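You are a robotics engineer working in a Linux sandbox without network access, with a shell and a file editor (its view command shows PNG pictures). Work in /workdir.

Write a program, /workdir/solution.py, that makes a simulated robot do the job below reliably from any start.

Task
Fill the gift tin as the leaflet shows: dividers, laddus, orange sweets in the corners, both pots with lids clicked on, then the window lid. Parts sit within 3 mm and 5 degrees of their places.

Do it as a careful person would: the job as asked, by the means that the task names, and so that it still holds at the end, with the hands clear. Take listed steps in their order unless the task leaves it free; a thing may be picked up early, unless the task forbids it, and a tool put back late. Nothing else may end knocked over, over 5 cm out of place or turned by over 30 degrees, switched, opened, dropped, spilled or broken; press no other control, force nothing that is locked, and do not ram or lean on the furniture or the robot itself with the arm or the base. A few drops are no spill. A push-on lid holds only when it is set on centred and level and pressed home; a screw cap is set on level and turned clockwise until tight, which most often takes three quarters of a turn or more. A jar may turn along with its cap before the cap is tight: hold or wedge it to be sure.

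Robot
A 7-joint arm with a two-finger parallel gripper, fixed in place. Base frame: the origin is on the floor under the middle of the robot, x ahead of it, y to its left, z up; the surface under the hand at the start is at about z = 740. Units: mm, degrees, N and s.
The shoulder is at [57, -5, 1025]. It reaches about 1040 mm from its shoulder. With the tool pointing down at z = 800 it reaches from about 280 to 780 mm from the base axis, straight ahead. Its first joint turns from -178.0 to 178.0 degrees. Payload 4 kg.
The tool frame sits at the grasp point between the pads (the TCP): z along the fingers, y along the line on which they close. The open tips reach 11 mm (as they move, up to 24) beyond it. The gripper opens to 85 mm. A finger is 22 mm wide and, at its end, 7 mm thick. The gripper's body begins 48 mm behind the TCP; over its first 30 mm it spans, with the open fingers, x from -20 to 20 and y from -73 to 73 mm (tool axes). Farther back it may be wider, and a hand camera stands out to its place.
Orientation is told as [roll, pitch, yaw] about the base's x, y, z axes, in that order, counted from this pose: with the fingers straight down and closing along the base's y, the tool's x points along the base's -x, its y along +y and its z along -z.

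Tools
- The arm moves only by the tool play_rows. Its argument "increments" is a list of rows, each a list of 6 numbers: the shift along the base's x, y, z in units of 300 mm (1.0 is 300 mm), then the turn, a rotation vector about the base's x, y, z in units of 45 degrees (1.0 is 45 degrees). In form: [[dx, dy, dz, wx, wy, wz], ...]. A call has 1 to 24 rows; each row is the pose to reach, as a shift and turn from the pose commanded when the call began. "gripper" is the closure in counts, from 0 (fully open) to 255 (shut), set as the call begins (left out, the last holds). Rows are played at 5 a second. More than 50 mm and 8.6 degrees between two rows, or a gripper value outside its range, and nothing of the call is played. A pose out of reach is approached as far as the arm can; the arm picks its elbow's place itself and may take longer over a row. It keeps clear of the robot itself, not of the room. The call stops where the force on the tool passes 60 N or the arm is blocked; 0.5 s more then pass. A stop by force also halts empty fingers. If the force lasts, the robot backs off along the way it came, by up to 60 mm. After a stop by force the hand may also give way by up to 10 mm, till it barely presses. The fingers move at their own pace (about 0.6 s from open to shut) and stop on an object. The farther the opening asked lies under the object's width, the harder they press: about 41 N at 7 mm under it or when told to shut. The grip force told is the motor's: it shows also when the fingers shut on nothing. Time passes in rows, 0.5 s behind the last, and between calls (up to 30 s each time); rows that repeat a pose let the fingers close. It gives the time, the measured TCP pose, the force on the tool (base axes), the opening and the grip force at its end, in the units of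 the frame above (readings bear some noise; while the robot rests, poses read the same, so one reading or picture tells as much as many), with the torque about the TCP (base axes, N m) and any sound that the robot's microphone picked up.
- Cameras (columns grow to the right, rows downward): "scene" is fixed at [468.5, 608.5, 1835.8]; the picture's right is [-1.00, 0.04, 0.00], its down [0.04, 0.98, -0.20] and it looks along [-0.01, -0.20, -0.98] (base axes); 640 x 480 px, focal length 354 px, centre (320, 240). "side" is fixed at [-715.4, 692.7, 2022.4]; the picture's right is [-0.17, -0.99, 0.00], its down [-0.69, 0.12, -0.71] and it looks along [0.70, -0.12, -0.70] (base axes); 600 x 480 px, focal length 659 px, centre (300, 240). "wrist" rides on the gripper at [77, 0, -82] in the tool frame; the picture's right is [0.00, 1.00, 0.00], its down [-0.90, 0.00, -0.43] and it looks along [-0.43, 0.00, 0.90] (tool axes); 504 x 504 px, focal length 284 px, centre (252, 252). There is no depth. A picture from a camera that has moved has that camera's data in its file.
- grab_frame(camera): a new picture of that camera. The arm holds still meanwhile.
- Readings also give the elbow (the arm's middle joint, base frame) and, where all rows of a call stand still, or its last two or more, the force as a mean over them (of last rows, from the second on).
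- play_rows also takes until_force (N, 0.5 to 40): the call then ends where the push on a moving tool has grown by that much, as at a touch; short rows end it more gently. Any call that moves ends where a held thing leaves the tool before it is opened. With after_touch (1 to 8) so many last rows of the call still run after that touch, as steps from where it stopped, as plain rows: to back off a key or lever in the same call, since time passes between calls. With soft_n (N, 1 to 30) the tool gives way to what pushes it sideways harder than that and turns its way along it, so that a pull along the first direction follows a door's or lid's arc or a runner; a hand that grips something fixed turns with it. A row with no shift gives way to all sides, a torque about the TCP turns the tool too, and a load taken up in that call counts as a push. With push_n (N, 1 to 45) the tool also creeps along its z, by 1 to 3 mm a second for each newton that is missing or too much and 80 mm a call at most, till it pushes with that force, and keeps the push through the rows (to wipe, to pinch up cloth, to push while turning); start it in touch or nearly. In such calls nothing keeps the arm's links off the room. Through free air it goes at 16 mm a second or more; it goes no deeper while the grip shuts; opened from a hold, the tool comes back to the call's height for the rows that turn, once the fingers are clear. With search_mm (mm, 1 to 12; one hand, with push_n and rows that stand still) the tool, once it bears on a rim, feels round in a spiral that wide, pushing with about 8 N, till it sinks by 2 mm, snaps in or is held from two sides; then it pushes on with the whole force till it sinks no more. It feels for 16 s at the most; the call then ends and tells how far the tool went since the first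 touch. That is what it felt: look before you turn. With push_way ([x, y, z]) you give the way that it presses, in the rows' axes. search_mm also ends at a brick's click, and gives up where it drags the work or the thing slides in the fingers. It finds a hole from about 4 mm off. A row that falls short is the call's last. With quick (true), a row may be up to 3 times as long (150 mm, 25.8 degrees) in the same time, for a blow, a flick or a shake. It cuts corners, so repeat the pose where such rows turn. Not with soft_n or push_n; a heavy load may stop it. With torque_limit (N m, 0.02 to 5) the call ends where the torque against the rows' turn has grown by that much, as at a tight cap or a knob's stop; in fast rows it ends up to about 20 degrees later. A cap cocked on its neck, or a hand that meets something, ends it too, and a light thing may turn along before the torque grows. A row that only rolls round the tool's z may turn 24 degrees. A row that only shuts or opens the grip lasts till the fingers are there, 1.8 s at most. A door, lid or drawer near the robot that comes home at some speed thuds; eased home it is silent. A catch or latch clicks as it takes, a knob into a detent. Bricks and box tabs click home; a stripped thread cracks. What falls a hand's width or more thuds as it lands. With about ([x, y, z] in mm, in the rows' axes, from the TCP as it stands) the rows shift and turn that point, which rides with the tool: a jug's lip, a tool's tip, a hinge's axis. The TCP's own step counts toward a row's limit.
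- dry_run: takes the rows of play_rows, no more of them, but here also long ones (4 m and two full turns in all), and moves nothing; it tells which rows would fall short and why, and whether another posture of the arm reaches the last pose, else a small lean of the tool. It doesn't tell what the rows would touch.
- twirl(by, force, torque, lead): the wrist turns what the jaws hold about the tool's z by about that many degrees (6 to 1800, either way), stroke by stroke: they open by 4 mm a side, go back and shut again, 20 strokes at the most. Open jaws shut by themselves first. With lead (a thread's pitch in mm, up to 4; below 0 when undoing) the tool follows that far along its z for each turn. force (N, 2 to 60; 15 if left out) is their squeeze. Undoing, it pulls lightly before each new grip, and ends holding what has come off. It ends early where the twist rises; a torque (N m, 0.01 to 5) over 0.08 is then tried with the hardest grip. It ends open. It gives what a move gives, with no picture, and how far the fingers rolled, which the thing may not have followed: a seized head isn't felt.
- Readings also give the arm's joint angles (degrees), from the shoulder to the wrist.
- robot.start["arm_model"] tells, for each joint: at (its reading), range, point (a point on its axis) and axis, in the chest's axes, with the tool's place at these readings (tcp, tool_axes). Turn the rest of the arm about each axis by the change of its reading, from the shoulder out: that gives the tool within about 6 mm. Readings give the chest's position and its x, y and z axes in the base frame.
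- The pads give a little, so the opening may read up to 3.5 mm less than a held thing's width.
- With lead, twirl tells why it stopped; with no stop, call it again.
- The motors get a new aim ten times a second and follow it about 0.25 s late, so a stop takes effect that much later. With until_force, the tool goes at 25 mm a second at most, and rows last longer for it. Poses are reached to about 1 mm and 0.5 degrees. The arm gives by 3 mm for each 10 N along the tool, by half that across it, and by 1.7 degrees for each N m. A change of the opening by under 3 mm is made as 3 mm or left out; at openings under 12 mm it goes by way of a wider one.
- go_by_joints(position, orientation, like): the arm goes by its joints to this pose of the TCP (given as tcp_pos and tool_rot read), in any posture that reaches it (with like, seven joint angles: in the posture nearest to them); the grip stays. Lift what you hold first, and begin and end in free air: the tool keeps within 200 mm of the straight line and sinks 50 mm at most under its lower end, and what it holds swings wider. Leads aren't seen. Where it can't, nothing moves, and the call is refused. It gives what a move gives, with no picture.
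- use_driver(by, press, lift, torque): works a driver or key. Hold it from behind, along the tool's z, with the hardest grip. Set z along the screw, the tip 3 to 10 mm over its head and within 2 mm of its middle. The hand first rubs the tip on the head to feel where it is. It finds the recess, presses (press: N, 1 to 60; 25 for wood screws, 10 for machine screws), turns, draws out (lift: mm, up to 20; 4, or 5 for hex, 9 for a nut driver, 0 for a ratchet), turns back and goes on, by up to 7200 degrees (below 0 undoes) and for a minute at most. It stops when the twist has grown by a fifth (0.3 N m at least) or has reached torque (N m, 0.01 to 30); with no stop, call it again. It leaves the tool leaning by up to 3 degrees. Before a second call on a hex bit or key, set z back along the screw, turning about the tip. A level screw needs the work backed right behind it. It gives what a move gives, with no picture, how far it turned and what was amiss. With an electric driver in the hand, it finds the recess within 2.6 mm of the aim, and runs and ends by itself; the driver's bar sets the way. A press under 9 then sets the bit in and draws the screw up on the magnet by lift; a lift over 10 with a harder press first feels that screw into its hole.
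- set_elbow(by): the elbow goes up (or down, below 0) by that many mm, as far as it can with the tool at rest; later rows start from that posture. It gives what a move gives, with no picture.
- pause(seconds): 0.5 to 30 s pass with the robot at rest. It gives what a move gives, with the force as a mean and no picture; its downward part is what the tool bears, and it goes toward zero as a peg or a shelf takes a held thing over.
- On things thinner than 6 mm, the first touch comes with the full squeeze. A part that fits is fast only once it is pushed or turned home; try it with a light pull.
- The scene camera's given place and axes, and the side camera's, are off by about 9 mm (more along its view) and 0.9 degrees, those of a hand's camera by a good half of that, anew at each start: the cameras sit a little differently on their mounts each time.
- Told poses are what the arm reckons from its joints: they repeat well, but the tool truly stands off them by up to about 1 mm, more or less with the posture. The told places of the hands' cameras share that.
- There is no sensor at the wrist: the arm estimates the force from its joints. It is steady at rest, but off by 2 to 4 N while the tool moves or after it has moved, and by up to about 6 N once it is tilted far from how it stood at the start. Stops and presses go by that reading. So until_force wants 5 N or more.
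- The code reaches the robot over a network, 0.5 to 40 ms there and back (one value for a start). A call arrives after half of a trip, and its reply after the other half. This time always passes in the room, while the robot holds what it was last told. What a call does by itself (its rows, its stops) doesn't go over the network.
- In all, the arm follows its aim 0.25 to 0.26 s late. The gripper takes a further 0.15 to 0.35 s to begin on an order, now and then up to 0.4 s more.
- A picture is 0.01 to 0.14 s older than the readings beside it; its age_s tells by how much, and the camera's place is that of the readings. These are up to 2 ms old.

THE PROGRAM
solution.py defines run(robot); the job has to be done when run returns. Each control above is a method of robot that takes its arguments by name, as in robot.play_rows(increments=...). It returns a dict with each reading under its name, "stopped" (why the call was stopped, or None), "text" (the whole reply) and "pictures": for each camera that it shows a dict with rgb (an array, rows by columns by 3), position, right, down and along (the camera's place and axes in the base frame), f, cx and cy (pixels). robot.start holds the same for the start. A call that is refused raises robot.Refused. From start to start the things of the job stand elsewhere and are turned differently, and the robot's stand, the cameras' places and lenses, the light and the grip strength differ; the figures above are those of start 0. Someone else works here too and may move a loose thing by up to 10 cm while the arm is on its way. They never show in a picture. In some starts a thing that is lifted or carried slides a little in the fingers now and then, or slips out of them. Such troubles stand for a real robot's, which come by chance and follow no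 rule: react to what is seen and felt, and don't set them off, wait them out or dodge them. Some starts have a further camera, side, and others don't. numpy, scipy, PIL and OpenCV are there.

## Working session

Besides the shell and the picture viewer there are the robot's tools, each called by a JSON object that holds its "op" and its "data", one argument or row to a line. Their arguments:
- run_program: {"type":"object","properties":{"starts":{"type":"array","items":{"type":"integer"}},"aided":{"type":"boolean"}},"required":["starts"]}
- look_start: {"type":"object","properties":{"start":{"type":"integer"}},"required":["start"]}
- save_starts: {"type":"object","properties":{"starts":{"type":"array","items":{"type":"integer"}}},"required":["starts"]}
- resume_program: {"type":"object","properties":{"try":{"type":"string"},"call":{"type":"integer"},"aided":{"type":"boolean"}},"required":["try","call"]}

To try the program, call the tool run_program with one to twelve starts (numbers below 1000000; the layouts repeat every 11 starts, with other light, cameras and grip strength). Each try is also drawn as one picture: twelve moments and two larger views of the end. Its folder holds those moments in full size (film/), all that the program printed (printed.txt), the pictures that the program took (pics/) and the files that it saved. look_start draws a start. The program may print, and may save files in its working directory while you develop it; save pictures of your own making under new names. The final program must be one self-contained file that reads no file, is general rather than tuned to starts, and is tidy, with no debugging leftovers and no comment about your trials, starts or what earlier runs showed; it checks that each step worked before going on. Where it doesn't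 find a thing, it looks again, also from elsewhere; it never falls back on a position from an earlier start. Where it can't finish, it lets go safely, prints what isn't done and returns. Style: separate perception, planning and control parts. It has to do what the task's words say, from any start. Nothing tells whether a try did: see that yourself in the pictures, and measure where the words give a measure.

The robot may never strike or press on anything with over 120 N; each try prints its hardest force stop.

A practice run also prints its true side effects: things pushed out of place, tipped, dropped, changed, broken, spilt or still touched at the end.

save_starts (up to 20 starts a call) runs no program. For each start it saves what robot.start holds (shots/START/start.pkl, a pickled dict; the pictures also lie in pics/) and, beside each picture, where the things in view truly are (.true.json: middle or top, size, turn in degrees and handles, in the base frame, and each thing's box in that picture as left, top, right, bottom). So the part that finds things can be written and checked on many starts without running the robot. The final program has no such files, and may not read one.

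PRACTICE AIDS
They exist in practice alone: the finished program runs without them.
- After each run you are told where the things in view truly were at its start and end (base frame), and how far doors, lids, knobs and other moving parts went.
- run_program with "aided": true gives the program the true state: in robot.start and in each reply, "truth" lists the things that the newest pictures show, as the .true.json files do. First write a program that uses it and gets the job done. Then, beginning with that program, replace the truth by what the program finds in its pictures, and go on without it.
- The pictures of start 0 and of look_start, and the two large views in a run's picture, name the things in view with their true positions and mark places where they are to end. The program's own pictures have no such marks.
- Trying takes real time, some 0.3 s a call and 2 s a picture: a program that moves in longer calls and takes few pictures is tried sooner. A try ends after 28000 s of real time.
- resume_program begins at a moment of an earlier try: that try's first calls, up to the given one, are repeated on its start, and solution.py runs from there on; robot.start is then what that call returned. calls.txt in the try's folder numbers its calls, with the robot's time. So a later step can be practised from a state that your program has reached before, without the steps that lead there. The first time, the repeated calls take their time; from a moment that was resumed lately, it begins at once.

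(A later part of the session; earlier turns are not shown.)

```bash
cd /workdir; cat src/30_planning* src/31_grips*
```

```text
# ----------------------------------------------------------------------------------------------
# Planning: obstacles, reach and routes. The hand's heading is the side on which its camera rides;
# a lean points the fingers that way, a roll points them sideways.
# ----------------------------------------------------------------------------------------------

WRIST_BEHIND_TCP, WRIST_REACH, HEADING_RANGE = 309.4, 712.0, 135.0
CARRY_HEIGHT = 62.0


def hand_rotation(heading, lean=0.0, roll=0.0):
    return turn("z", heading) @ turn("x", roll) @ turn("y", -lean) @ np.diag([1.0, -1.0, -1.0])


def heading_of(tool):
    return wrap(yaw_of(tool) + 180)


def lean_of(tool):
    return np.degrees(np.arctan2(tool[2, 0], -tool[2, 2]))


def roll_of(tool):
    return np.degrees(np.arctan2(-tool[2, 1], np.hypot(*tool[:2, 1])))


def backed(tool, distance):
    """The pose drawn back along the pads, as steeply as may be."""
    return shifted(tool, distance * unit(UP - tool[2, 1] * tool[:3, 1]))


@cache
def finger_points(gap):
    """Points on both fingers, in the tool frame."""
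    points = []
    for back, thickness in ((0, 7.3), (3, 8.1), (6, 9), (10, 11), (14, 13), (19, 15), (24, 17), (36, 21)):
        across = gap / 2 + np.linspace(0, thickness, 4)
        points.append(box_corners(span(11, 2.75), np.r_[across, -across], [tip_reach(gap) - back]))
    return np.vstack(points)


@cache
def hand_points(gap):
    """Points on the fingers, their links, the palm, the hand camera and the wrist, in the tool frame."""
    tip = tip_reach(gap)
    joints = [(14, gap / 2 + 21, tip - 36), (15, gap / 2 + 31, tip - 51), (16, 64 + gap / 12, -63 - gap / 3.6), (25, 42, -105)]
    links = [box_corners(np.linspace(-x, x, 8), (-y, y), [z])
             for start, end in itertools.pairwise(joints) for x, y, z in np.linspace(start, end, 11)]
    return np.vstack([finger_points(gap), *links, box_corners((-20, 0, 20), span(40, 4), (-48, -63, -78)),
                      box_corners((55, 80, 105), (-26, 0, 26), (-68, -115)),
                      box_corners((20, 90), (-46, 0, 46), (-130, -190, -260)),
                      lathe([(46, z) for z in range(-105, -261, -25)])])


@dataclass
class Obstacle:
    """Something that stands on the table: a box, a cylinder, or a board that rises along its y."""

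    pose: np.ndarray
    half: tuple
    height: float
    is_round: bool = False
    slope: float = None

    def depth(self, points, margin):
        """How far the deepest of the points that come within the margin lies under its top."""
        x, y, z = apply(inverse(self.pose), points[points[:, 2] < self.pose[2, 3] + self.height]).T
        if self.is_round:
            within = np.hypot(x, y) < self.half[0] + margin
        else:
            within = np.hypot(np.maximum(np.abs(x) - self.half[0], 0),
                              np.maximum(np.abs(y) - self.half[1], 0)) < margin
        height = self.height
        if self.slope:
            height = np.minimum(height, (y + self.half[1] + margin) * self.slope)
        return np.max(height - z, where=within, initial=0.0)


def obstacles_of(kind, pose):
    if tilt_of(pose) > 5 and kind is not WINDOW_LID:
        ground = level(*middle_of(kind, pose)[:2], 0, bearing_of(pose[:3, 0]))
        points = apply(inverse(ground) @ pose, hull_of(kind))
        return [Obstacle(ground, np.abs(points[:, :2]).max(0) + 2, points[:, 2].max() + 1)]
    if kind is TIN:
        return tin_obstacles(pose)
    if kind is LEAFLET:
        return [Obstacle(pose @ level(0, 110, 0), (LEAFLET_HALF, 110), LEAFLET_HEIGHT,
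                         slope=LEAFLET_HEIGHT / LEAFLET_DEPTH)]
    if kind is WINDOW_LID:
        return [Obstacle(pose, LID_HALF, LID_HEIGHT + 1), Obstacle(pose, BOW_HALF, BOW_TOP)]
    if kind is POT:
        return [Obstacle(pose, (21.5, 21.5), kind.height, True)]
    if kind is POT_LID:
        return [Obstacle(pose, (23, 23), kind.height, True)]
    if kind in SWEETS:
        return [Obstacle(pose, kind.half, 28, True), Obstacle(pose, (15, 15), kind.height, True)]
    return [Obstacle(pose, kind.half, kind.height, kind.is_round)]


def tin_obstacles(tin):
    """The floor and the four walls of the tin, and the frame round it."""
    (a, b), (c, d) = TIN_INSIDE, TIN_OUTSIDE
    obstacles = [Obstacle(tin, TIN_INSIDE, TIN_FLOOR)]
    for s in (1, -1):
        obstacles += [Obstacle(tin @ level(s * (a + c) / 2, 0, 0), ((c - a) / 2, d), RIM_HEIGHT),
                      Obstacle(tin @ level(0, s * (b + d) / 2, 0), (c, (d - b) / 2), RIM_HEIGHT),
                      Obstacle(tin @ level(s * (FRAME_HALF[0] - 10), 0, 0), (10, FRAME_HALF[1]), FRAME_HEIGHT),
                      Obstacle(tin @ level(0, s * (FRAME_HALF[1] - 10), 0), (FRAME_HALF[0], 10), FRAME_HEIGHT)]
    return obstacles


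def intrusion(points, obstacles, margin):
    """How far these points have to rise to be clear of the obstacles."""
    return max((obstacle.depth(points, margin) for obstacle in obstacles), default=0.0)


class Reach:
    """Where the arm can hold its tool, and the ways between such poses."""

    def __init__(self, start):
        points = np.array(start["arm_model"]["point"])
        self.shoulder = np.array(start["chest position"]) + np.r_[points[0, :2], points[1, 2]]

    def polar(self, point):
        way = point[:2] - self.shoulder[:2]
        return np.linalg.norm(way), bearing_of(way)

    def point(self, radius, bearing, height):
        return np.r_[self.shoulder[:2], height] + turn("z", bearing)[:, 0] * radius

    def twist(self, tool):
        """The hand's heading, counted from straight away from the shoulder."""
        return wrap(heading_of(tool) - self.polar(tool[:3, 3])[1])

    def stretch(self, tool):
        return np.linalg.norm(tool[:3, 3] - WRIST_BEHIND_TCP * tool[:3, 2] - self.shoulder)

    def allows(self, *tools, most_twist=HEADING_RANGE):
        return all(260 < self.stretch(t) < WRIST_REACH and abs(self.twist(t)) < most_twist for t in tools)

    def route(self, start, goal, last_joint, is_clear):
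        """Poses on an arc round the shoulder, drawn in where reach or an obstacle asks for it."""
        first, last = (np.r_[self.polar(t[:3, 3]), t[2, 3], self.twist(t), lean_of(t), roll_of(t)]
                       for t in (start, goal))
        first[3] = last_joint + wrap(first[3] - last_joint)
        change = last - first
        length = np.linalg.norm(goal[:3, 3] - start[:3, 3])
        count = int(max(length / 36, np.linalg.norm([change[1] + change[3], *change[4:]]) / 6.3)) + 1
        poses = []
        for share in np.arange(1, count) / count:
            radius, bearing, height, twist, *tilt = first + change * (0.8 * share + 0.1 - 0.1 * np.cos(np.pi * share))
            for inward in np.arange(0, 200, 5):
                pose = frame(self.point(radius - inward, bearing, height), hand_rotation(bearing + twist, *tilt))
                if self.stretch(pose) < WRIST_REACH + 5 and is_clear(pose):
                    break
            poses.append(pose)
        return poses + [goal]
# ----------------------------------------------------------------------------------------------
# Planning: places in the tin, grips and view points
# ----------------------------------------------------------------------------------------------

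HOVER, POT_LID_SEAT, WINDOW_LID_SEAT = 60.0, 26.6, 18.2


def cells(columns, rows):
    return [level(column * CELL_PITCH, row * CELL_PITCH, TIN_FLOOR) for column in columns for row in rows]


# The steps in the order of the leaflet, each with its places in the tin's frame.
PLACES = {
    LONG_DIVIDER: cells([0], (0.5, -0.5)),
    SHORT_DIVIDER: [place @ level(0, 0, 0, 90) for place in cells((0, 1, -1), [0])],
    POT: cells((0.5, -0.5), [0]),
    POT_LID: [raised(place, POT_LID_SEAT) for place in cells((0.5, -0.5), [0])],
    LADDU: cells((0.5, -0.5), (1, -1)) + cells((1.5, -1.5), [0]),
    ORANGE: cells((1.5, -1.5), (1, -1)),
    WINDOW_LID: [level(0, 0, WINDOW_LID_SEAT)],
}


@dataclass(frozen=True)
class Handling:
    """How a kind of part is held."""

    width: float        # between the pads
    approach: float     # opening on the way down
    squeeze: float      # opening asked while it is held
    release: float      # opening for letting go
    tips: float         # height of the finger tips over its foot
    higher: float       # how much higher they may take it
    over: float = 30.0  # how far over its place it halts for a look
    drop: float = 0.0   # how far over its place it may be let go
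    ahead: float = 0.0  # how far ahead of its middle it is taken


HANDLING = {
    LONG_DIVIDER: Handling(3, 16, 0, 12, 9, 6, ahead=16),
    SHORT_DIVIDER: Handling(3, 16, 0, 12, 9, 6, ahead=-5),
    POT: Handling(39.7, 54, 33, 45, 19, 9, over=41, drop=5),
    POT_LID: Handling(41.2, 56, 33, 48, 1.5, 2),
    LADDU: Handling(36.5, 52, 28, 41, 19.5, 1.5, over=41, drop=9),
    ORANGE: Handling(36.5, 52, 28, 41, 19.5, 1.5, over=41, drop=9),
    WINDOW_LID: Handling(26, 50, 0, 42, LID_HEIGHT + 3, 6, over=39),
}


def grip_pose(kind, thing, heading, lean):
    """The tool's pose for holding a thing that stands upright."""
    handling, rotation = HANDLING[kind], hand_rotation(heading, lean)
    tipped = np.sin(np.radians(lean))
    tips = thing[:3, 3] + turn("z", heading) @ (handling.ahead + 12 * tipped, 0, handling.tips + 11 * tipped)
    return frame(tips - rotation[:, 2] * tip_reach(handling.width), rotation)


def rise_to_clear(tool, gaps, obstacles, margin=1.2):
    """How far the hand has to rise so that its fingers can move between two openings."""
    points = apply(tool, np.vstack([hand_points(max(gaps)), finger_points(min(gaps))]))
    return intrusion(points - UP * margin, obstacles, margin)


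def is_near(thing, place):
    """Whether a thing stands so near its place that it only has to be shifted."""
    return np.linalg.norm(thing[:3, 3] - place[:3, 3]) < 9 and abs(wrap(yaw_of(thing) - yaw_of(place))) < 5


@dataclass
class Grip:
    """A way to take a part."""

    cost: float
    tool: np.ndarray
    thing: np.ndarray   # the part's pose once the fingers have shut on it
    handling: Handling
    rise: float = 0.0   # how much higher the fingers have to stay
    spin: float = 0.0   # by how much the part is to end turned in its place

    def tool_at(self, place):
        """The tool's pose that brings the held part to a place."""
        return place @ inverse(self.thing) @ raised(self.tool, self.rise)


def standing_grips(kind, thing):
    """Grips from above, along the thing's own axis."""
    if kind is WINDOW_LID:
        turns = [(side + skew, abs(skew)) for side in range(0, 360, 90) for skew in range(-24, 25, 4)]
    else:
        turns = [(side, 0) for side in range(0, 360, 15 if kind.is_round else 180)]
    return [Grip(0.4 * lean + cost, thing @ grip_pose(kind, np.eye(4), side, lean), thing, HANDLING[kind])
            for lean in range(0, 64, 3) for side, cost in turns]


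def with_room(reach, grip, around, most_twist=HEADING_RANGE):
    """The grip with the rise that its fingers need; None if it is out of reach or there is no room."""
    if not reach.allows(grip.tool, backed(grip.tool, HOVER), most_twist=most_twist):
        return None
    rolled, rise = abs(grip.tool[2, 1]), 0.0
    for back in (0, 9, 18, 30, 45) if rolled > 0.1 else [0]:
        rise = max(rise, rise_to_clear(backed(grip.tool, back), (grip.handling.approach, grip.handling.width), around))
        if rise > grip.handling.higher or rise * rolled > 1.5:
            return None
    return replace(grip, cost=grip.cost + 2 * rise + abs(reach.twist(grip.tool)) / 90, rise=rise)


def plan_transfer(reach, kind, grips, place, around_thing, around_place):
    """The best of these grips for setting a part in its place; None if none will do."""
    handling, best = HANDLING[kind], None
    for grip in sorted(grips, key=lambda grip: grip.cost):
        if best and grip.cost > best.cost:
            break
        grip = with_room(reach, grip, around_thing)
        if grip is None:
            continue
        for spin in [0] if is_near(grip.thing, place) else range(0, 360, 15 if kind.is_round else 180):
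            tool = grip.tool_at(place @ level(0, 0, 0, spin))
            cost = grip.cost + abs(reach.twist(tool) - 15) / 90 + (4 if spin and kind.is_round else 0)
            if (best and cost > best.cost) or not reach.allows(tool, raised(tool, HOVER)):
                continue
            drop = rise_to_clear(tool, (handling.release, handling.width), around_place)
            if drop <= handling.drop and not (best and cost + drop > best.cost):
                best = replace(grip, cost=cost + drop, spin=spin)
    return best


def plan_centring(reach, kind, thing, place, around):
    """The tool's pose and opening for shutting the fingers on a round part so that it slides to its place."""
    handling, miss, best = HANDLING[kind], offset(place, thing)[:3], (np.inf, None, None)
    for lean, heading in itertools.product(range(0, 40, 6), range(0, 360, 15)):
        tool = grip_pose(kind, place, yaw_of(place) + heading, lean)
        pushed, left = abs(miss @ tool[:3, 1]), abs(miss @ np.cross(UP, tool[:3, 1]))
        gap = handling.width + 2 * pushed + 4
        cost = left + 0.03 * lean + abs(reach.twist(tool)) / 400
        if cost < best[0] and reach.allows(tool, raised(tool, HOVER)):
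            rise = rise_to_clear(tool, (gap, handling.width), around)
            if rise < handling.higher + 6 and cost + 0.1 * rise < best[0]:
                best = cost + 0.1 * rise, raised(tool, rise), gap
    return best[1:]


def view_pose(reach, mount, target, distance, heading, is_clear, least_lean=10):
    """A tool pose from which the hand camera sees the target, clear of the fingers."""
    sight = mount[:3, :3] @ unit([0, -0.18, 1])
    for shorter, lean in itertools.product((1, 0.8, 0.6), range(least_lean, 66, 3)):
        rotation = hand_rotation(heading, lean)
        tool = frame(target - rotation @ (mount[:3, 3] + sight * distance / shorter), rotation)
        if reach.allows(tool) and is_clear(tool):
            return tool
    return None
```

```bash
cd /workdir; cat src/32_rescue* src/24_measuring*; cat src/23_finders*
```

```text
# ----------------------------------------------------------------------------------------------
# Planning: getting hold of a tumbled part. A round one or the window lid is stood on the bare
# table. A flat divider is laid across a corner of the tin, where its faces can be taken.
# ----------------------------------------------------------------------------------------------

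LEAN_RANGE, RESCUE_TWIST, TIPPING_ANGLE = (-10, 70), 165, 32
BY_EDGES = Handling(DIVIDER_HEIGHT, 32, 12, 28, -2, 5)


def righting_lean(rotation, thing):
    """The lean at which a hand that took the thing with this rotation holds it most upright."""
    x, _, z = rotation.T @ thing[:3, 2]
    return float(np.clip(np.degrees(np.arctan2(x, -z)), *LEAN_RANGE))


def tilt_left(rotation, thing):
    return tilt_of(hand_rotation(0, righting_lean(rotation, thing)) @ rotation.T @ thing[:3, :3])


def stays_lying(kind, rotation, thing):
    """Whether a lying sweet can't be stood up from this grip, but only be brought to a handier place."""
    return kind in SWEETS and tilt_of(thing) < 135 and tilt_left(rotation, thing) > TIPPING_ANGLE


def round_grips(kind, thing):
    """Grips across a round part's axis; a sweet may also be taken by its ends.

    Those with a tight opening need the part drawn between the fingers first.
    """
    wide = replace(HANDLING[kind], higher=11)
    tight = replace(wide, approach=wide.width + 3.5)
    shifts = [np.array([x, y, 0]) for x in span(6, 3) for y in span(6, 1.5) if np.hypot(x, y) < 7]
    grips = []
    for heading, lean in itertools.product(range(0, 360, 10), range(-24, 61, 12)):
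        rotation = hand_rotation(heading, lean)
        endwise, left = abs(rotation[:, 1] @ thing[:3, 2]), tilt_left(rotation, thing)
        if endwise > 0.3 and not (kind in SWEETS and endwise > 0.95):
            continue
        cost = 30 + 10 * endwise if stays_lying(kind, rotation, thing) else 0.3 * left + max(left - 18, 0)
        cost += 0.1 * abs(lean)
        tool = frame(middle_of(kind, thing) + rotation[:, 2] * (5 - tip_reach(wide.width)), rotation)
        grips.append(Grip(cost, tool, thing, wide))
        for shift in shifts:
            ahead, aside = (turn("z", heading) * shift).T[:2]
            grips.append(Grip(cost + 3 + 0.5 * np.linalg.norm(shift), shifted(tool, ahead + aside),
                              shifted(thing, aside), tight))
    return grips


def face_grips(kind, thing):
    """Grips on a divider's faces; askew ones turn it about its foot as the fingers shut."""
    grips = []
    for skew, along, side, lean in itertools.product(span(30, 10), span(kind.half[0] - 16, 5), (0, 180), (0, 12, 24)):
        turned = thing @ frame(rotation=turn("x", skew))
        tool = turned @ grip_pose(kind, level(along, 0, 0), side, lean)
        if abs(roll_of(tool)) < 65 and tool[2, 2] < 0:
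            handling = replace(HANDLING[kind], approach=20 + 0.4 * abs(skew))
            cost = 0.3 * abs(skew) + 0.2 * abs(roll_of(tool)) + 0.05 * abs(along) + 0.4 * lean
            grips.append(Grip(cost, tool, turned, handling))
    return grips


def edge_grips(kind, thing):
    """Grips on the long edges of a divider that lies flat."""
    length, across = thing[:3, 0], thing[:3, 2]
    if abs(across[2]) < 0.2:
        across = unit(np.cross(UP, length)) * np.sign(np.cross(UP, length) @ across)
    rotation = np.c_[length, np.cross(across, length), across]
    thing = frame(middle_of(kind, thing) - across * DIVIDER_HEIGHT / 2, rotation)
    face = thing @ frame(UP * DIVIDER_HEIGHT / 2, turn("x", -90 * np.sign(thing[2, 1])))
    grips = []
    for along, side, lean in itertools.product(span(kind.half[0] - 6, 5), (0, 180), range(0, 37, 6)):
        hand = hand_rotation(side, lean)
        tips = np.array([along, 0, BY_EDGES.tips - DIVIDER_THICKNESS / 2 + 11 * np.sin(np.radians(lean))])
        tool = face @ frame(tips - hand[:, 2] * tip_reach(BY_EDGES.width), hand)
        grips.append(Grip(0.1 * abs(along) + 0.4 * lean, tool, thing, BY_EDGES))
    return grips if abs(across[2]) < 0.7 else []


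def shunning(grips, tried):
    """The grips, with those dearer that are like one that has been tried."""
    def repeats(grip):
        return sum(np.all(np.abs(offset(grip.tool, tool)) < (30, 30, 30, 8, 8, 8)) for tool in tried)

    return [replace(grip, cost=grip.cost + 10 * repeats(grip)) for grip in grips]


def plan_lift(reach, grips, around):
    """The best of these grips; None if none will do."""
    best = None
    for grip in sorted(grips, key=lambda grip: grip.cost):
        if best and grip.cost > best.cost:
            break
        grip = with_room(reach, grip, around, RESCUE_TWIST)
        if grip and not (best and grip.cost > best.cost):
            best = grip
    return best


def corner_rests(kind, tin, face_up):
    """Poses of a divider that lies across a corner of the tin, with its top toward the corner."""
    for corner in box_corners((1, -1), (1, -1), [0]):
        outward, normal = unit(corner), UP * face_up
        foot = corner * (*TIN_OUTSIDE, 0) - 46 * outward + UP * (RIM_HEIGHT + DIVIDER_THICKNESS / 2)
        for side in (1, -1):
            yield tin @ frame(foot, np.c_[np.cross(normal, outward), normal, outward]) @ level(side * 15, 0, 0)


def table_rests(reach, kind, grip, table):
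    """Poses on the table in which the held part stands as upright as may be, the handiest first."""
    lying, rests = stays_lying(kind, grip.tool[:3, :3], grip.thing), []
    lean = lean_of(grip.tool) if lying else righting_lean(grip.tool[:3, :3], grip.thing)
    for radius, bearing, twist in itertools.product(range(340, 900, 30), span(100, 4), span(90, 30)):
        rotation = hand_rotation(bearing + twist, lean) @ grip.tool[:3, :3].T @ grip.thing[:3, :3]
        rest = frame(reach.point(radius, bearing, table), rotation)
        rest = raised(rest, table - apply(rest, hull_of(kind))[:, 2].min())
        tool = grip.tool_at(rest)
        if reach.allows(tool, raised(tool, HOVER)):
            unhandy = abs(radius - 460) + abs(wrap(bearing_of(rest[:3, 2]) - bearing)) if lying else abs(reach.stretch(tool) - 500)
            rests.append((apart(rest, grip.thing) + 3 * unhandy + abs(twist) * (1 + abs(lean) / 5), rest))
    return [rest for _, rest in sorted(rests, key=lambda entry: entry[0])]
# ----------------------------------------------------------------------------------------------
# Perception: measuring. A spread tells how far a pose may be off, along and about its own axes.
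# ----------------------------------------------------------------------------------------------

FIXED = 0.01


def sightings_of(outline, views, rough, inside=None):
    return [Sighting(view, outline, lambda x, near=inverse(view.camera) @ rough: near @ nudge(x), view.clear, inside)
            for view in views]


def refine(outline, views, rough, spread, reaches=(6, 3, 2), search=None, inside=None):
    """The pose near a rough one that the pictures show, and the fit that backs it."""
    sightings = sightings_of(outline, views, rough, inside)
    x = np.zeros(6) if search is None else search_edges(sightings[-1], np.zeros(6), search)
    fit = fit_edges(sightings, x, np.array(spread, float), reaches)
    return rough @ nudge(fit.x), fit


def gripper_sighting(view):
    return Sighting(view, gripper_outline, lambda x: inverse(CAMERA_MOUNT @ nudge(x[:6])))


def mount_from_gripper(view):
    """How the hand camera sits off its mount, from a picture of the open gripper."""
    sighting = gripper_sighting(view)
    x = search_edges(sighting, np.zeros(6), [span(16, 2), span(16, 2), span(18, 3), [0], [0], [0]])
    return fit_edges([sighting], x, np.array([20, 20, 20, 0.5, 0.5, 0.5]))


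def mount_and_tin(views, mount_error, tin):
    """The camera's error and the tin's pose, fitted together to pictures from several sides."""
    def tin_at(x):
        return tin @ level(*x[6:])

    def tin_in_camera(view, x):
        return inverse(view.tool @ CAMERA_MOUNT @ nudge(x[:6])) @ tin_at(x)

    sightings = [gripper_sighting(view) for view in views]
    sightings += [Sighting(view, tin_outline, partial(tin_in_camera, view), view.clear) for view in views]
    fit = fit_edges(sightings, np.r_[mount_error, np.zeros(4)], np.array([3, 3, 3, 1, 1, 1, 5, 5, 5, 3]), (5, 3, 2))
    return fit.x[:6], tin_at(fit.x), fit


def colour_share(view, colour, points):
    """The share of these points, of those in plain sight, that has this colour."""
    pixels = view.project(points)
    pixels = pixels[view.shows(pixels, view.clear)]
    return float(view.sample(view.mask(colour), pixels[None]).mean()) if len(pixels) else 0.0


SWATCHES = {
    LONG_DIVIDER: np.linspace((-90, 0, DIVIDER_HEIGHT), (90, 0, DIVIDER_HEIGHT), 40),
    SHORT_DIVIDER: np.linspace((-70, 0, DIVIDER_HEIGHT), (70, 0, DIVIDER_HEIGHT), 40),
    POT: circle(9, 30), POT_LID: circle(14, 8.6), LADDU: circle(15, 29), ORANGE: circle(15, 30),
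    WINDOW_LID: rectangle((99, 73), LID_HEIGHT, 0 * UP)[:, :3],
}


def standing(kind, rise=FIXED):
    """The spread of an upright part whose height may be off by rise."""
    return 5 + rise, 5 + rise, rise, FIXED, FIXED, FIXED if kind.is_round else 2


# How a part may be off in its place: a divider's ends are guided, but it may not be quite down.
SEATED = {WINDOW_LID: (5, 5, 5, 2, 2, 2), **dict.fromkeys(DIVIDERS, (1, FIXED, 6, FIXED, 3, FIXED)),
          **dict.fromkeys(ROUND_KINDS, standing(POT))}


def confirm(kind, view, rough, spread=None, reaches=(7, 3, 2), least=0.45):
    """The pose of a part that shows near a rough pose, or None."""
    found, best = None, 0.8
    for inside in (None, kind.colour) if kind in SWEETS else (None,):
        pose, fit = refine(kind.outline, [view], rough, spread or standing(kind), reaches, inside=inside)
        coloured = colour_share(view, kind.colour, apply(pose, SWATCHES[kind]))
        if fit.hits >= 18 and fit.share > least and coloured > 0.15 and fit.share + coloured > best:
            found, best = pose, fit.share + coloured
    return found


def along_sight(view, kind, pose, foot):
    """The pose, moved along the line of sight till its foot is at that height."""
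    middle = view.project(raised(pose, kind.shows_at)[None, :3, 3])
    return level(*view.on_plane(middle, foot + kind.shows_at)[0, :2], foot, yaw_of(pose))


def find_round(kind, view, middle, reach, table, tin):
    """Poses of the round parts of a kind that stand within reach of a place."""
    poses = []
    for rough in spot(kind, view, middle, reach, table + TRAY_FLOOR):
        pose = confirm(kind, view, rough, standing(kind, 15), (9, 5, 3, 2))
        if pose is None:
            continue
        if lies_in(tin, pose):
            foot = tin[2, 3] + TIN_FLOOR
        elif colour_share(view, "table", apply(pose, circle(36, 0))) > 0.3:
            foot = table
        else:
            foot = table + TRAY_FLOOR
        if abs(pose[2, 3] - foot) < 12:
            poses.append(confirm(kind, view, along_sight(view, kind, pose, foot), reaches=(3, 2), least=0.6))
    return [pose for pose in poses if pose is not None]


def find_box(kind, view, middle, reach, table):
    """The pose of the tin, the rack or the window lid within reach of a place, or None."""
    for rough in spot(kind, view, middle, reach, table, 0.35)[:2]:
        pose, fit = refine(kind.outline, [view], rough, (9, 9, FIXED, FIXED, FIXED, 3), (8, 4, 2),
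                           [span(6, 1.5), span(6, 1.5), [0], [0], [0], span(3, 1)])
        if fit.hits > 40 and fit.share > 0.6:
            return pose
    return None


def find_dividers(view, rack):
    """The kinds and poses of the dividers that stand in the rack."""
    found = []
    for slot in (rack @ level(0, y, RACK_FLOOR) for y in RACK_SLOTS):
        shares = [colour_share(view, kind.colour, apply(slot, SWATCHES[kind])) for kind in DIVIDERS]
        if max(shares) > 0.25:
            found.append((DIVIDERS[int(np.argmax(shares))], slot))
    return found


def row_direction(poses):
    """The direction of the long rows of things that stand in a grid."""
    places = np.array([pose[0, 3] + 1j * pose[1, 3] for pose in poses])
    steps = (places[:, None] - places).ravel()
    steps = steps[(np.abs(steps) > 45) & (np.abs(steps) < 80)]
    angle = np.angle(np.sum(steps ** 4)) / 4
    laid = places * np.exp(-1j * angle)
    return np.degrees(angle) + (0 if laid.real.std() > laid.imag.std() else 90)


class Eyes:
    """The cameras, with their colour balance and the hand camera's true place."""

    def __init__(self, robot, arm):
        self.robot, self.arm = robot, arm
        self.mount_error = np.zeros(6)
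        self.gains = {}
        self.fixed_cameras = [name for name in ("scene", "side") if name in robot.start["pictures"]]

    def _grab(self, name):
        picture = self.robot.grab_frame(camera=name)["pictures"][name]
        gains = colour_gains(picture["rgb"])
        self.gains[name] = self.gains.get(name, np.ones(3)) if gains is None else gains
        return picture

    def fixed(self, name="scene"):
        picture = self._grab(name)
        axes = np.c_[picture["right"], picture["down"], picture["along"]]
        return View(picture, frame(picture["position"], axes), self.gains[name])

    def wrist(self):
        self.arm.rest()
        picture = self._grab("wrist")
        return View(picture, self.arm.pose @ self.mount, self.gains["wrist"], self.arm.pose, self.arm.gap)

    @property
    def mount(self):
        return CAMERA_MOUNT @ nudge(self.mount_error)
# ----------------------------------------------------------------------------------------------
# Perception: rough finding. A picture's colours are laid flat on a level plane and compared with
# a pattern: a list of (colour, weight, region), with regions given in the thing's own frame.
# ----------------------------------------------------------------------------------------------

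def box(half_x, half_y, middle_y=0.0):
    return lambda x, y: (np.abs(x) <= half_x) & (np.abs(y - middle_y) <= half_y)


def disc(radius):
    return lambda x, y: np.hypot(x, y) <= radius


def between(inner, outer):
    return lambda x, y: outer(x, y) & ~inner(x, y)


def round_pattern(colour, inner, outer):
    return [(colour, 1, disc(inner)), (colour, -1, between(disc(outer), disc(outer + 6)))]


PATTERNS = {
    TIN: [("gold", 1, box(102, 77)), ("gold", -1, between(box(110, 85), box(135, 110))),
          ("table", -1, box(122, 97))],
    RACK: [("brown", 1.2, box(*RACK_HALF)), ("brown", -1.2, between(box(54, 70), box(72, 84))),
           ("table", -0.5, box(*RACK_HALF))],
    LEAFLET: [("white", 0.7, box(LEAFLET_HALF, 10, 10)), ("table", 0.3, box(LEAFLET_HALF, 12, -15)),
              ("white", -0.7, box(LEAFLET_HALF, 12, -15)), ("red", 0.8, box(160, 20, 45)),
              ("white", -0.3, between(box(LEAFLET_HALF + 5, 10, 10), box(LEAFLET_HALF + 45, 10, 10)))],
    WINDOW_LID: [("red", 1, between(box(*WINDOW_HALF), box(*LID_HALF))), ("red", -0.5, box(80, 55)),
                 ("red", -0.5, between(box(114, 88), box(130, 104))), ("gold", 0.3, box(6, 80))],
    POT: round_pattern("powder", 15, 18),
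    POT_LID: round_pattern("green", 19, 24),
    LADDU: round_pattern("cream", 17, 21),
    ORANGE: round_pattern("orange", 17, 22),
}


def spot(kind, view, middle, reach, foot, least=0.45, pattern=None, masks=None):
    """Rough poses, the best first, of things of this kind within reach of a place."""
    pattern = pattern or PATTERNS[kind]
    masks = masks or {colour: view.mask(colour) * view.clear for colour, _, _ in pattern}
    step = 1.5 if kind.is_round else 3.0 if reach < 400 else 4.0
    ticks, own = span(reach, step), span(step * round((np.hypot(*kind.half) + 50) / step), step)
    x, y = np.meshgrid(middle[0] + ticks, middle[1] + ticks)
    pixels = view.project(np.dstack([x, y, np.full_like(x, foot + kind.shows_at)]))
    flat = {colour: view.sample(masks[colour], pixels) for colour, _, _ in pattern}
    yaws = [0] if kind.is_round else np.arange(0, 360 if kind is LEAFLET else 180, 4)
    best, best_yaw = np.full(x.shape, -np.inf), np.zeros(x.shape)
    for yaw in yaws:
        u, v = np.moveaxis(np.dstack(np.meshgrid(own, own)) @ turn("z", yaw)[:2, :2], -1, 0)
        kernels = dict.fromkeys(flat, 0)
        for colour, weight, region in pattern:
            kernels[colour] = kernels[colour] + weight * region(u, v) / region(u, v).sum()
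        score = sum(cv2.filter2D(flat[c], -1, kernels[c], borderType=cv2.BORDER_CONSTANT) for c in flat)
        best, best_yaw = np.maximum(best, score), np.where(score > best, yaw, best_yaw)
    poses = []
    while best.max() > least and len(poses) < 20:
        peak = np.unravel_index(np.argmax(best), best.shape)
        poses.append(level(x[peak], y[peak], foot, best_yaw[peak]))
        best[np.hypot(x - x[peak], y - y[peak]) < 1.6 * kind.half[0]] = -np.inf
    return poses
```

```bash
cd /workdir; ls; ls -d */031* 031* 2>/dev/null; cat dev/lg.sh; cat dev/debug.py | head -120; cat dev/drop.py
```

```text
dev
pics
runs
shots
show.py
solution.py
src
start0
runs/031_start55
runs/031_start56
runs/031_start57
runs/031_start58
runs/031_start59
runs/031_start60
#!/bin/bash
# lg.sh run pattern [before] [after]
grep -v '\.fit' /workdir/runs/$1/log.txt | grep -v '   picture' | sed 's/ q\[[^]]*\]//; s/ at \[.*\] -\?[0-9.]*$//; s/; the commanded pose is now the measured one//; s/ 0\.0 0\.0 0\.0\]/]/' | cut -c1-${W:-150} | grep -E -B${3:-0} -A${4:-0} -- "$2"
# ---- practice-only tracing ----
import pickle as _pk, os as _os, time as _time, builtins as _bi
np.set_printoptions(precision=2, suppress=True, linewidth=200)
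_TRUTH = [None]; _N = [0]; _CALLS = [0]; _LAST = [None]
_LOG = open('log.txt', 'w')
def log(*a): _bi.print(*a, file=_LOG, flush=True)
def print(*a):
    if a[0][:3] in ('Giv', 'The'): _bi.print(f'#{_CALLS[0]} v{_N[0]}', *[str(x)[:110] for x in a])
    log(f'!! #{_CALLS[0]} v{_N[0]}', *a)
def _f(v, d=1): return '[' + ' '.join(f'{x + 0:.{d}f}' for x in np.round(v, d)) + ']'
_play0 = Arm._play
def _play(self, poses, **o):
    _play0(self, poses, **o)
    extra = [l for l in _LAST[0]['text'].split('\n') if l.split(':')[0] not in ('time','tcp_pos','tool_rot','contact_force','torque','finger_gap','gripper_force','joint angles','elbow','chest position','chest axes','mean force',"joints allow a turn about the tool's z of")]
    log(f'   #{_CALLS[0]} n={len(poses)}', *[f'{k[:5]}={v}' for k, v in o.items() if k != 'push_way'], f'z={self.pose[2,3]:.1f} e' + _f(offset(poses[-1], self.pose)), 'F' + _f(self.force, 0), f'gap {self.gap}/{self.asked_gap:.0f} g{_LAST[0]["gripper_force"]:.0f}', 'q' + _f(self.joints, 0), (self.stopped or '').replace('the force on the tool changed by as much as was asked', 'touch').split(';')[0], *[e for e in extra if e != self.stopped])
Arm._play = _play
class _Rob:
    def __init__(s, r): s.r = r; s.start = r.start; s.Refused = r.Refused
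    def __getattr__(s, n):
        f = getattr(s.r, n)
        def g(**k):
            _CALLS[0] += 1; o = f(**k)
            if 'tcp_pos' in o: _LAST[0] = o
            if n == 'grab_frame': _TRUTH[0] = o.get('truth')
            if n == 'pause' and 'heard' in o['text']: log('   pause', o['text'].split('heard')[1])
            return o
        return g
_wrist0, _fixed0 = Eyes.wrist, Eyes.fixed
def _keep(v, name):
    _N[0] += 1; v.n = _N[0]; log(f'   picture {v.n} {name} call#{_CALLS[0]} by', *[f.name for f in __import__('traceback').extract_stack()[-5:-2]])
    _pk.dump(dict(rgb=np.uint8(np.clip(v.rgb, 0, 255)), f=v.focal, cx=v.centre[0]+.5, cy=v.centre[1]+.5, camera=v.camera, tool=v.tool, gap=v.gap, truth=_TRUTH[0]), open(f'v{v.n:03d}.pkl', 'wb'))
    return v
Eyes.wrist = lambda s: _keep(_wrist0(s), 'wrist')
Eyes.fixed = lambda s, name='scene': _keep(_fixed0(s, name), name)
_refine0 = refine
_OVER = {}; _QUIET = [0]; _FIT = [None]
def refine(outline, views, rough, spread, *a, **k):
    pose, fit = _refine0(outline, views, rough, spread, *a, **k)
    kind = next((q for q in (TIN, RACK, *PLACES) if q.outline is outline), None); name = kind.name if kind else 'rim'
    v = views[-1]
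    col = colour_share(v, kind.colour, apply(pose, SWATCHES[kind])) if kind in SWATCHES else 0
    log(f'   {"." if _QUIET[0] else ""}fit {name} v{v.n} x' + _f(fit.x), f'{fit.hits}/{fit.visible} c{col:.2f} at', _f(pose[:3, 3]), f'{yaw_of(pose):.1f}')
    _OVER.setdefault(v.n, []).append((sightings_of(outline, [v], pose)[0].edges(np.zeros(6))[2], rough, pose, name, _QUIET[0], fit.hits, fit.visible, col))
    return pose, fit
_find_round0 = find_round
def find_round(*a):
    _QUIET[0] = 1
    try: return _find_round0(*a)
    finally: _QUIET[0] = 0
def _trace(cls, name, before=None, after=None):
    f0 = getattr(cls, name)
    def f(s, *a, **k):
        if before: before(s, *a)
        r = f0(s, *a, **k)
        if after: after(s, r, *a)
        return r
    setattr(cls, name, f)
_trace(Packer, 'fill_place', lambda s, k: log('=====', k.name, s.open_places(k)[0], f't={_LAST[0]["time"]:.0f}'))
_trace(Packer, 'take', lambda s, part, t: log(f'  take {part.kind.name} cost {t.cost:.1f} at', _f(middle_of(part.kind, part.pose)), f'tilt {tilt_of(part.pose):.0f} lean {lean_of(t.tool):.0f} roll {roll_of(t.tool):.0f} twist {s.bench.reach.twist(t.tool):.0f} rise {t.rise:.1f} gap {t.handling.approach:.0f} spin {t.spin} stretch {s.bench.reach.stretch(t.tool):.0f} in hand', _f(middle_of(part.kind, inverse(t.tool) @ part.pose))))
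_trace(Packer, 'set_down', lambda s, rest: log('  set_down', _f(rest[:3, 3]), f'tilt {tilt_of(rest):.0f} lean {lean_of(s.goal_for(rest)):.0f} twist {s.bench.reach.twist(s.goal_for(rest)):.0f}'))
_trace(Packer, 'rescue', lambda s, part, n: log('  rescue', part.kind.name, part.put_off))
_trace(Bench, 'search', lambda s, k, t: log('  search', k.name, _f(t[:3, 3], 0)))
_ms0 = measure_stray
def measure_stray(kind, views, rough, known, table):
    r = _ms0(kind, views, rough, known, table); r = None if r is None else (r, tilt_of(r) > .1); _pk.dump(dict(kind=kind.name, views=[v.n for v in views], rough=rough, known=[(k.name, p) for k, p in known], result=r), open(f'stray_{views[0].n:03d}.pk', 'wb'))
    if r is None: log(f'  examine {kind.name} v{views[0].n} at', _f(rough[:3, 3], 0), 'none'); return r
    m = middle_of(kind, r[0]); log(f'  examine {kind.name} v{views[0].n}', _f(m), f'tilt {tilt_of(r[0]):.0f} x {bearing_of(r[0][:3, 0]):.0f} up {bearing_of(r[0][:3, 2]):.0f} tumbled {r[1]} TRUTH', _truth_near(m))
    for v in views: _OVER.setdefault(v.n, []).append((v.project(apply(r[0], hull_of(kind)[::2])),))
    return r[0]
for _n in ('seat', 'lower', 'cap'):
    _trace(Packer, _n, None, lambda s, r, place, _n=_n: log(f'  {_n} {r}', _f(offset(s.goal_for(place), s.arm.pose))))
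_trace(Bench, 'survey', None, lambda s, r: (log('mount', _f(s.eyes.mount_error, 2), 'tin', _f(s.tin[:3, 3]), f'{yaw_of(s.tin):.1f}'), [log('  part', p.kind.name, _f(p.pose[:3, 3]), f'{yaw_of(p.pose):.0f}') for p in s.parts]))
_trace(Bench, 'unwind', lambda s: log('  unwind', _f(s.arm.joints, 0)), lambda s, r: log('  unwound', _f(s.arm.joints, 0), _f(s.arm.pose[:3, 3], 0), _LAST[0]['stopped']))
_trace(Bench, 'forget', lambda s, p: log('  forget', p.kind.name, _f(p.pose[:3, 3])))
def _truth_near(p):
    ts = [t for t in (_TRUTH[0] or []) if 'centre' in t]
    if not ts: return ''
    t = min(ts, key=lambda t: np.linalg.norm(np.array(t['centre']) - p))
    return f"{t['name']} {t['centre']} d{_f(np.array(t['centre']) - p)} yaw {t.get('yaw')} tilt {t.get('tilt')}"
def _held_truth(s, view):
    e = view.tool @ s.held; log('   TRUTH held', _truth_near(apply(e, [0, 0, {WINDOW_LID: 27}.get(s.part.kind, s.part.kind.height / 2)])))
_trace(Packer, 'measure_held', _held_truth)
def _placed_truth(s, part, number, view, *tol):
    e = s.place_pose(part.kind, number); log('   TRUTH placed', _truth_near(apply(e, [0, 0, {WINDOW_LID: 27}.get(part.kind, part.kind.height / 2)])))
_trace(Packer, 'sits', _placed_truth, lambda s, r, part, number, *a: log(f'  sits {r} {part.kind.name} {number}', _f(offset(s.place_pose(part.kind, number), part.pose))))
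_trace(Packer, 'centre', lambda s, part, place: log('  centre', part.kind.name))
def _save(s, k):
    b = s.bench; names = lambda k: k.name
    _pk.dump(dict(parts=[(p.kind.name, p.pose, p.place, p.clicked, p.tumbled, p.put_off) for p in b.parts], missed=b.missed_at, fixtures={k.name: v for k, v in b.fixtures.items()}, table=b.table, tray_yaw=b.tray_yaw, mount=b.eyes.mount_error, aim=b.arm.aim, gap=b.arm.asked_gap), open(f'state_{_CALLS[0]}.pk', 'wb'))
_trace(Packer, 'fill_place', _save)
_run0 = run
def run(robot):
    try: _run0(_Rob(robot))
    finally: _pk.dump(_OVER, open('over.pk', 'wb'))
# practice overlay: drops parts on purpose at random moments of the carry
import random as _rnd
_CHANCE = {LONG_DIVIDER: .4, SHORT_DIVIDER: .35, POT: .3, POT_LID: .3, LADDU: .25, ORANGE: .3, WINDOW_LID: .8}
_ARMED = [None]; _R = [None]
_take1 = Packer.take
def _take(s, part, grip):
    _take1(s, part, grip)
    if _R[0] is None: _R[0] = _rnd.Random(int(s.bench.tin[0, 3] * 1000))
    fresh = not getattr(s, '_dropped', False); s._dropped = False
    if _R[0].random() < _CHANCE[part.kind] * (1 if fresh else .1): _ARMED[0] = [_R[0].choice([2, 3, 4, _R[0].randint(5, 26), _R[0].randint(5, 26), _R[0].randint(5, 26)]), s]
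Packer.take = _take
_play1 = Arm._play
def _play2(self, poses, **o):
    a = _ARMED[0]
    if a is None or a[1].held is None: _ARMED[0] = None; return _play1(self, poses, **o)
    if not o and len(poses) < a[0]:
        a[0] -= len(poses); _play1(self, poses)
        if self.stopped: _ARMED[0] = None
        return
    _ARMED[0] = None; a[1]._dropped = True
    if not o: _play1(self, poses[:a[0]])
    self.asked_gap = a[1].grip.handling.width + 16
    _play1(self, [self.aim] * 3)
    log('  DROP', a[1].part.kind.name, _f(self.pose[:3, 3], 0)); raise Mishap('test drop')
Arm._play = _play2
```

```bash
cd /workdir; W=170 dev/lg.sh 031_start55 '===== window' 0 60 | tail -n 75; tail -n 30 runs/031_start55/printed.txt | cut -c1-200
```

```text
   fit orange sweet v120 x[0.3 -0.8 0.0] 25/41 c1.00
   fit orange sweet v120 x[0.6 -1.0 0.0] 32/41 c1.00
   #676 n=11 z=863.0 e[-0.6 0.4 -0.5 -0.2 0.1 0.1] F[2 0 1] gap 84.8/85 g0 
   fit window lid v121 x[0.0 0.5 0.0 0.0 0.0 -0.1] 83/87 c0.94
  take window lid cost 30.8 at [621.9 767.7 758.8] tilt 0 lean 51 roll -0 twist 3 rise 5.1 gap 50 spin 0 stretch 703 in hand [-29.1 0.0 35.2]
   #679 n=1 z=853.7 e[-0.3 -0.3 0.1 -0.1 0.0 0.0] F[1 0 0] gap 50.0/50 g0 
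   #680 n=16 until=7 z=808.0 e[0.1 0.3 -0.6 -0.1 0.0 0.1] F[2 0 0] gap 50.0/50 g0 
   #681 n=3 z=812.5 e[0.7 0.4 4.1 0.2 -0.1 0.0] F[2 2 6] gap 21.9/0 g43 
   #682 n=3 z=843.3 e[-0.3 -0.7 -4.8 -0.1 0.1 0.0] F[3 1 1] gap 21.9/0 g43 
   #683 n=3 z=844.1 e[-0.3 -0.2 0.8 -0.1 0.1 0.0] F[3 1 0] gap 42.1/42 g0 
  DROP window lid [617 760 844]
!! #683 v121 Window lid: test drop.
  forget window lid [621.1 766.5 740.5]
   #684 n=3 z=844.1 e[-0.2 -0.1 0.6 -0.1 0.0 0.0] F[3 1 0] gap 42.1/42 g0 
===== window lid 0 t=1186
  search window lid [621 767 740]
   #685 n=4 z=909.5 e[-0.4 0.7 1.0 0.2 -0.1 0.1] F[0 0 1] gap 85.3/85 g0 
   fit window lid v122 x[0.1 -0.8 0.0 0.0 0.0 -0.5] 178/184 c0.95
   fit window lid v122 x[0.0 0.0 0.0] 0/0 c0.00
   #688 n=2 z=913.6 e[-0.2 0.4 0.0 0.1 -0.1 0.1] F[1 2 1] gap 85.3/85 g0 
   #691 n=3 z=896.0 e[0.4 -0.1 -1.0 -0.1 0.0 -0.1] F[2 2 0] gap 85.3/85 g0 
   #694 n=3 z=913.3 e[-0.5 -0.6 -0.3 0.2 0.1 0.0] F[1 1 0] gap 85.3/85 g0 
   fit window lid v125 x[0.1 0.0 0.4 0.0 0.0 -0.2] 494/531 c0.95
  examine window lid v123 [622.6 768.3 758.9] tilt 0 x 147 up 0 tumbled False TRUTH kesari sweet [501.0, 538.0, 768.0] d[-121.6 -230.3 9.1] yaw -45.0 tilt 0
   #697 n=8 z=850.1 e[0.3 0.0 0.4 -0.1 -0.2 -0.1] F[0 1 1] gap 85.3/85 g0 
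   fit rim v126 x[-0.1 -0.3 0.0] 175/179 c0.00
   fit laddu v126 x[0.1 -0.5 0.0] 31/48 c1.00
   fit laddu v126 x[0.2 -0.7 0.0] 48/48 c1.00
   fit laddu v126 x[0.5 -0.2 0.0] 39/48 c0.99
   fit laddu v126 x[0.2 0.0 0.0] 43/48 c0.96
   fit laddu v126 x[0.5 0.2 0.0] 41/48 c0.98
   fit laddu v126 x[0.7 0.3 0.0] 48/48 c0.96
   fit orange sweet v126 x[0.4 -1.1 0.0] 27/48 c1.00
   fit orange sweet v126 x[0.1 -1.6 0.0] 37/48 c1.00
   fit orange sweet v126 x[-0.3 0.7 0.0] 23/48 c1.00
   fit orange sweet v126 x[0.1 0.4 0.0] 40/48 c1.00
   fit orange sweet v126 x[-0.2 -1.0 0.0] 31/46 c1.00
   fit orange sweet v126 x[-0.5 -1.2 0.0] 36/46 c1.00
   fit pot lid v126 x[-0.4 0.4 0.0] 46/48 c0.88
   fit pot lid v126 x[0.5 -1.1 0.0] 38/48 c0.84
   fit laddu v126 x[0.2 -0.1 0.0] 24/48 c1.00
   fit laddu v126 x[0.1 -0.3 0.0] 48/48 c1.00
   fit laddu v126 x[-0.2 -0.5 0.0] 39/48 c0.95
   fit laddu v126 x[0.1 0.0 0.0] 47/48 c0.90
   fit laddu v126 x[0.3 1.4 0.0] 39/48 c0.82
   fit laddu v126 x[0.3 1.5 0.0] 48/48 c0.82
   fit orange sweet v126 x[0.3 -0.6 0.0] 28/42 c1.00
   fit orange sweet v126 x[0.7 -0.9 0.0] 34/41 c1.00
   #700 n=11 z=864.2 e[-0.2 0.8 0.5 -0.3 0.1 -0.1] F[2 0 1] gap 85.3/85 g0 
   fit window lid v127 x[0.2 0.1 0.0 0.0 0.0 -0.1] 81/85 c0.94
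  take window lid cost 30.8 at [622.3 768.3 758.9] tilt 0 lean 51 roll -0 twist 4 rise 5.1 gap 50 spin 0 stretch 704 in hand [-29.1 0.0 35.2]
   #703 n=1 z=854.2 e[-0.2 0.0 0.4 -0.1 0.0 0.0] F[2 1 2] gap 50.5/50 g0 
   #704 n=16 until=7 z=808.1 e[0.3 -0.2 -0.7 -0.1 0.0 0.0] F[2 0 2] gap 50.5/50 g0 
   #705 n=3 z=812.8 e[1.0 0.6 4.2 0.3 -0.1 -0.1] F[2 0 4] gap 21.9/0 g44 
   #706 n=5 z=873.7 e[-0.1 -0.4 -4.5 0.0 0.1 0.1] F[2 1 -1] gap 21.9/0 g43 
   #707 n=1 z=878.8 e[0.2 -0.2 0.6 -0.1 0.1 0.0] F[1 1 1] gap 21.9/0 g44 
   #708 n=24 z=870.8 e[0.3 0.2 1.0 0.0 -0.1 0.0] F[2 1 -1] gap 21.9/0 g43 
   TRUTH held nut powder pot [538.0, 432.0, 766.0] d[18.0 -16.6 -59.1] yaw -45.0 tilt 0
   fit window lid v128 x[-0.1 -0.7 0.3 -0.4 0.0 0.0] 97/126 c0.94
   #711 n=1 z=867.8 e[-0.3 0.1 0.2 0.1 0.1 0.0] F[1 1 -1] gap 21.9/0 g44 
   #712 n=5 until=6 z=854.9 e[0.4 -0.4 -0.7 0.1 0.1 0.0] F[2 1 2] gap 21.9/0 g44 
   #713 n=17 z=852.0 e[-0.1 -0.7 0.1 0.1 0.1 0.0] F[1 1 0] gap 21.9/0 g43 
   #714 n=17 z=849.4 e[0.1 -0.6 0.4 0.1 0.1 0.0] F[2 2 -1] gap 21.9/0 g43 
   #715 n=17 z=846.4 e[-0.1 0.4 0.0 0.1 0.1 -0.1] F[4 0 0] gap 21.9/0 g43 
   #716 n=17 z=843.6 e[0.3 -0.2 0.2 0.1 -0.2 0.0] F[2 1 0] gap 21.9/0 g44 
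   #717 n=17 z=840.8 e[-0.5 -0.1 0.2 0.0 -0.1 0.0] F[2 2 -2] gap 21.9/0 g44 
   #718 n=17 z=838.0 e[0.0 0.4 0.2 -0.1 0.0 -0.1] F[4 0 -1] gap 21.9/0 g43 
   #719 n=17 z=835.1 e[0.4 -0.8 0.1] F[3 2 -1] gap 21.9/0 g43 
   #720 n=6 until=6.0 z=830.8 e[0.1 -0.1 4.2 0.1 -0.1 0.0] F[2 2 3] gap 21.9/0 g46 stopped in row 6: touch
  seat True [0.1 -0.1 0.2 0.1 -0.1 0.0]
   #721 n=3 z=830.6 e[0.1 -0.1 -0.2] F[1 1 0] gap 42.4/42 g0 
   #722 n=2 z=847.6 e[-0.1 -0.3 -0.1] F[3 2 2] gap 42.4/42 g0 
   #723 n=7 z=903.7 e[-0.1 0.2 0.3 -0.1 -0.2 0.2] F[0 0 1] gap 85.3/85 g0 
   TRUTH placed short divider [520.0, 449.0, 760.0] d[0.3 0.5 -25.7] yaw 45.0 tilt 0
   fit window lid v129 x[-0.6 -1.7 -0.1 -0.1 0.1 0.0] 176/182 c0.90
#728 v130 The tin is filled and closed.
```

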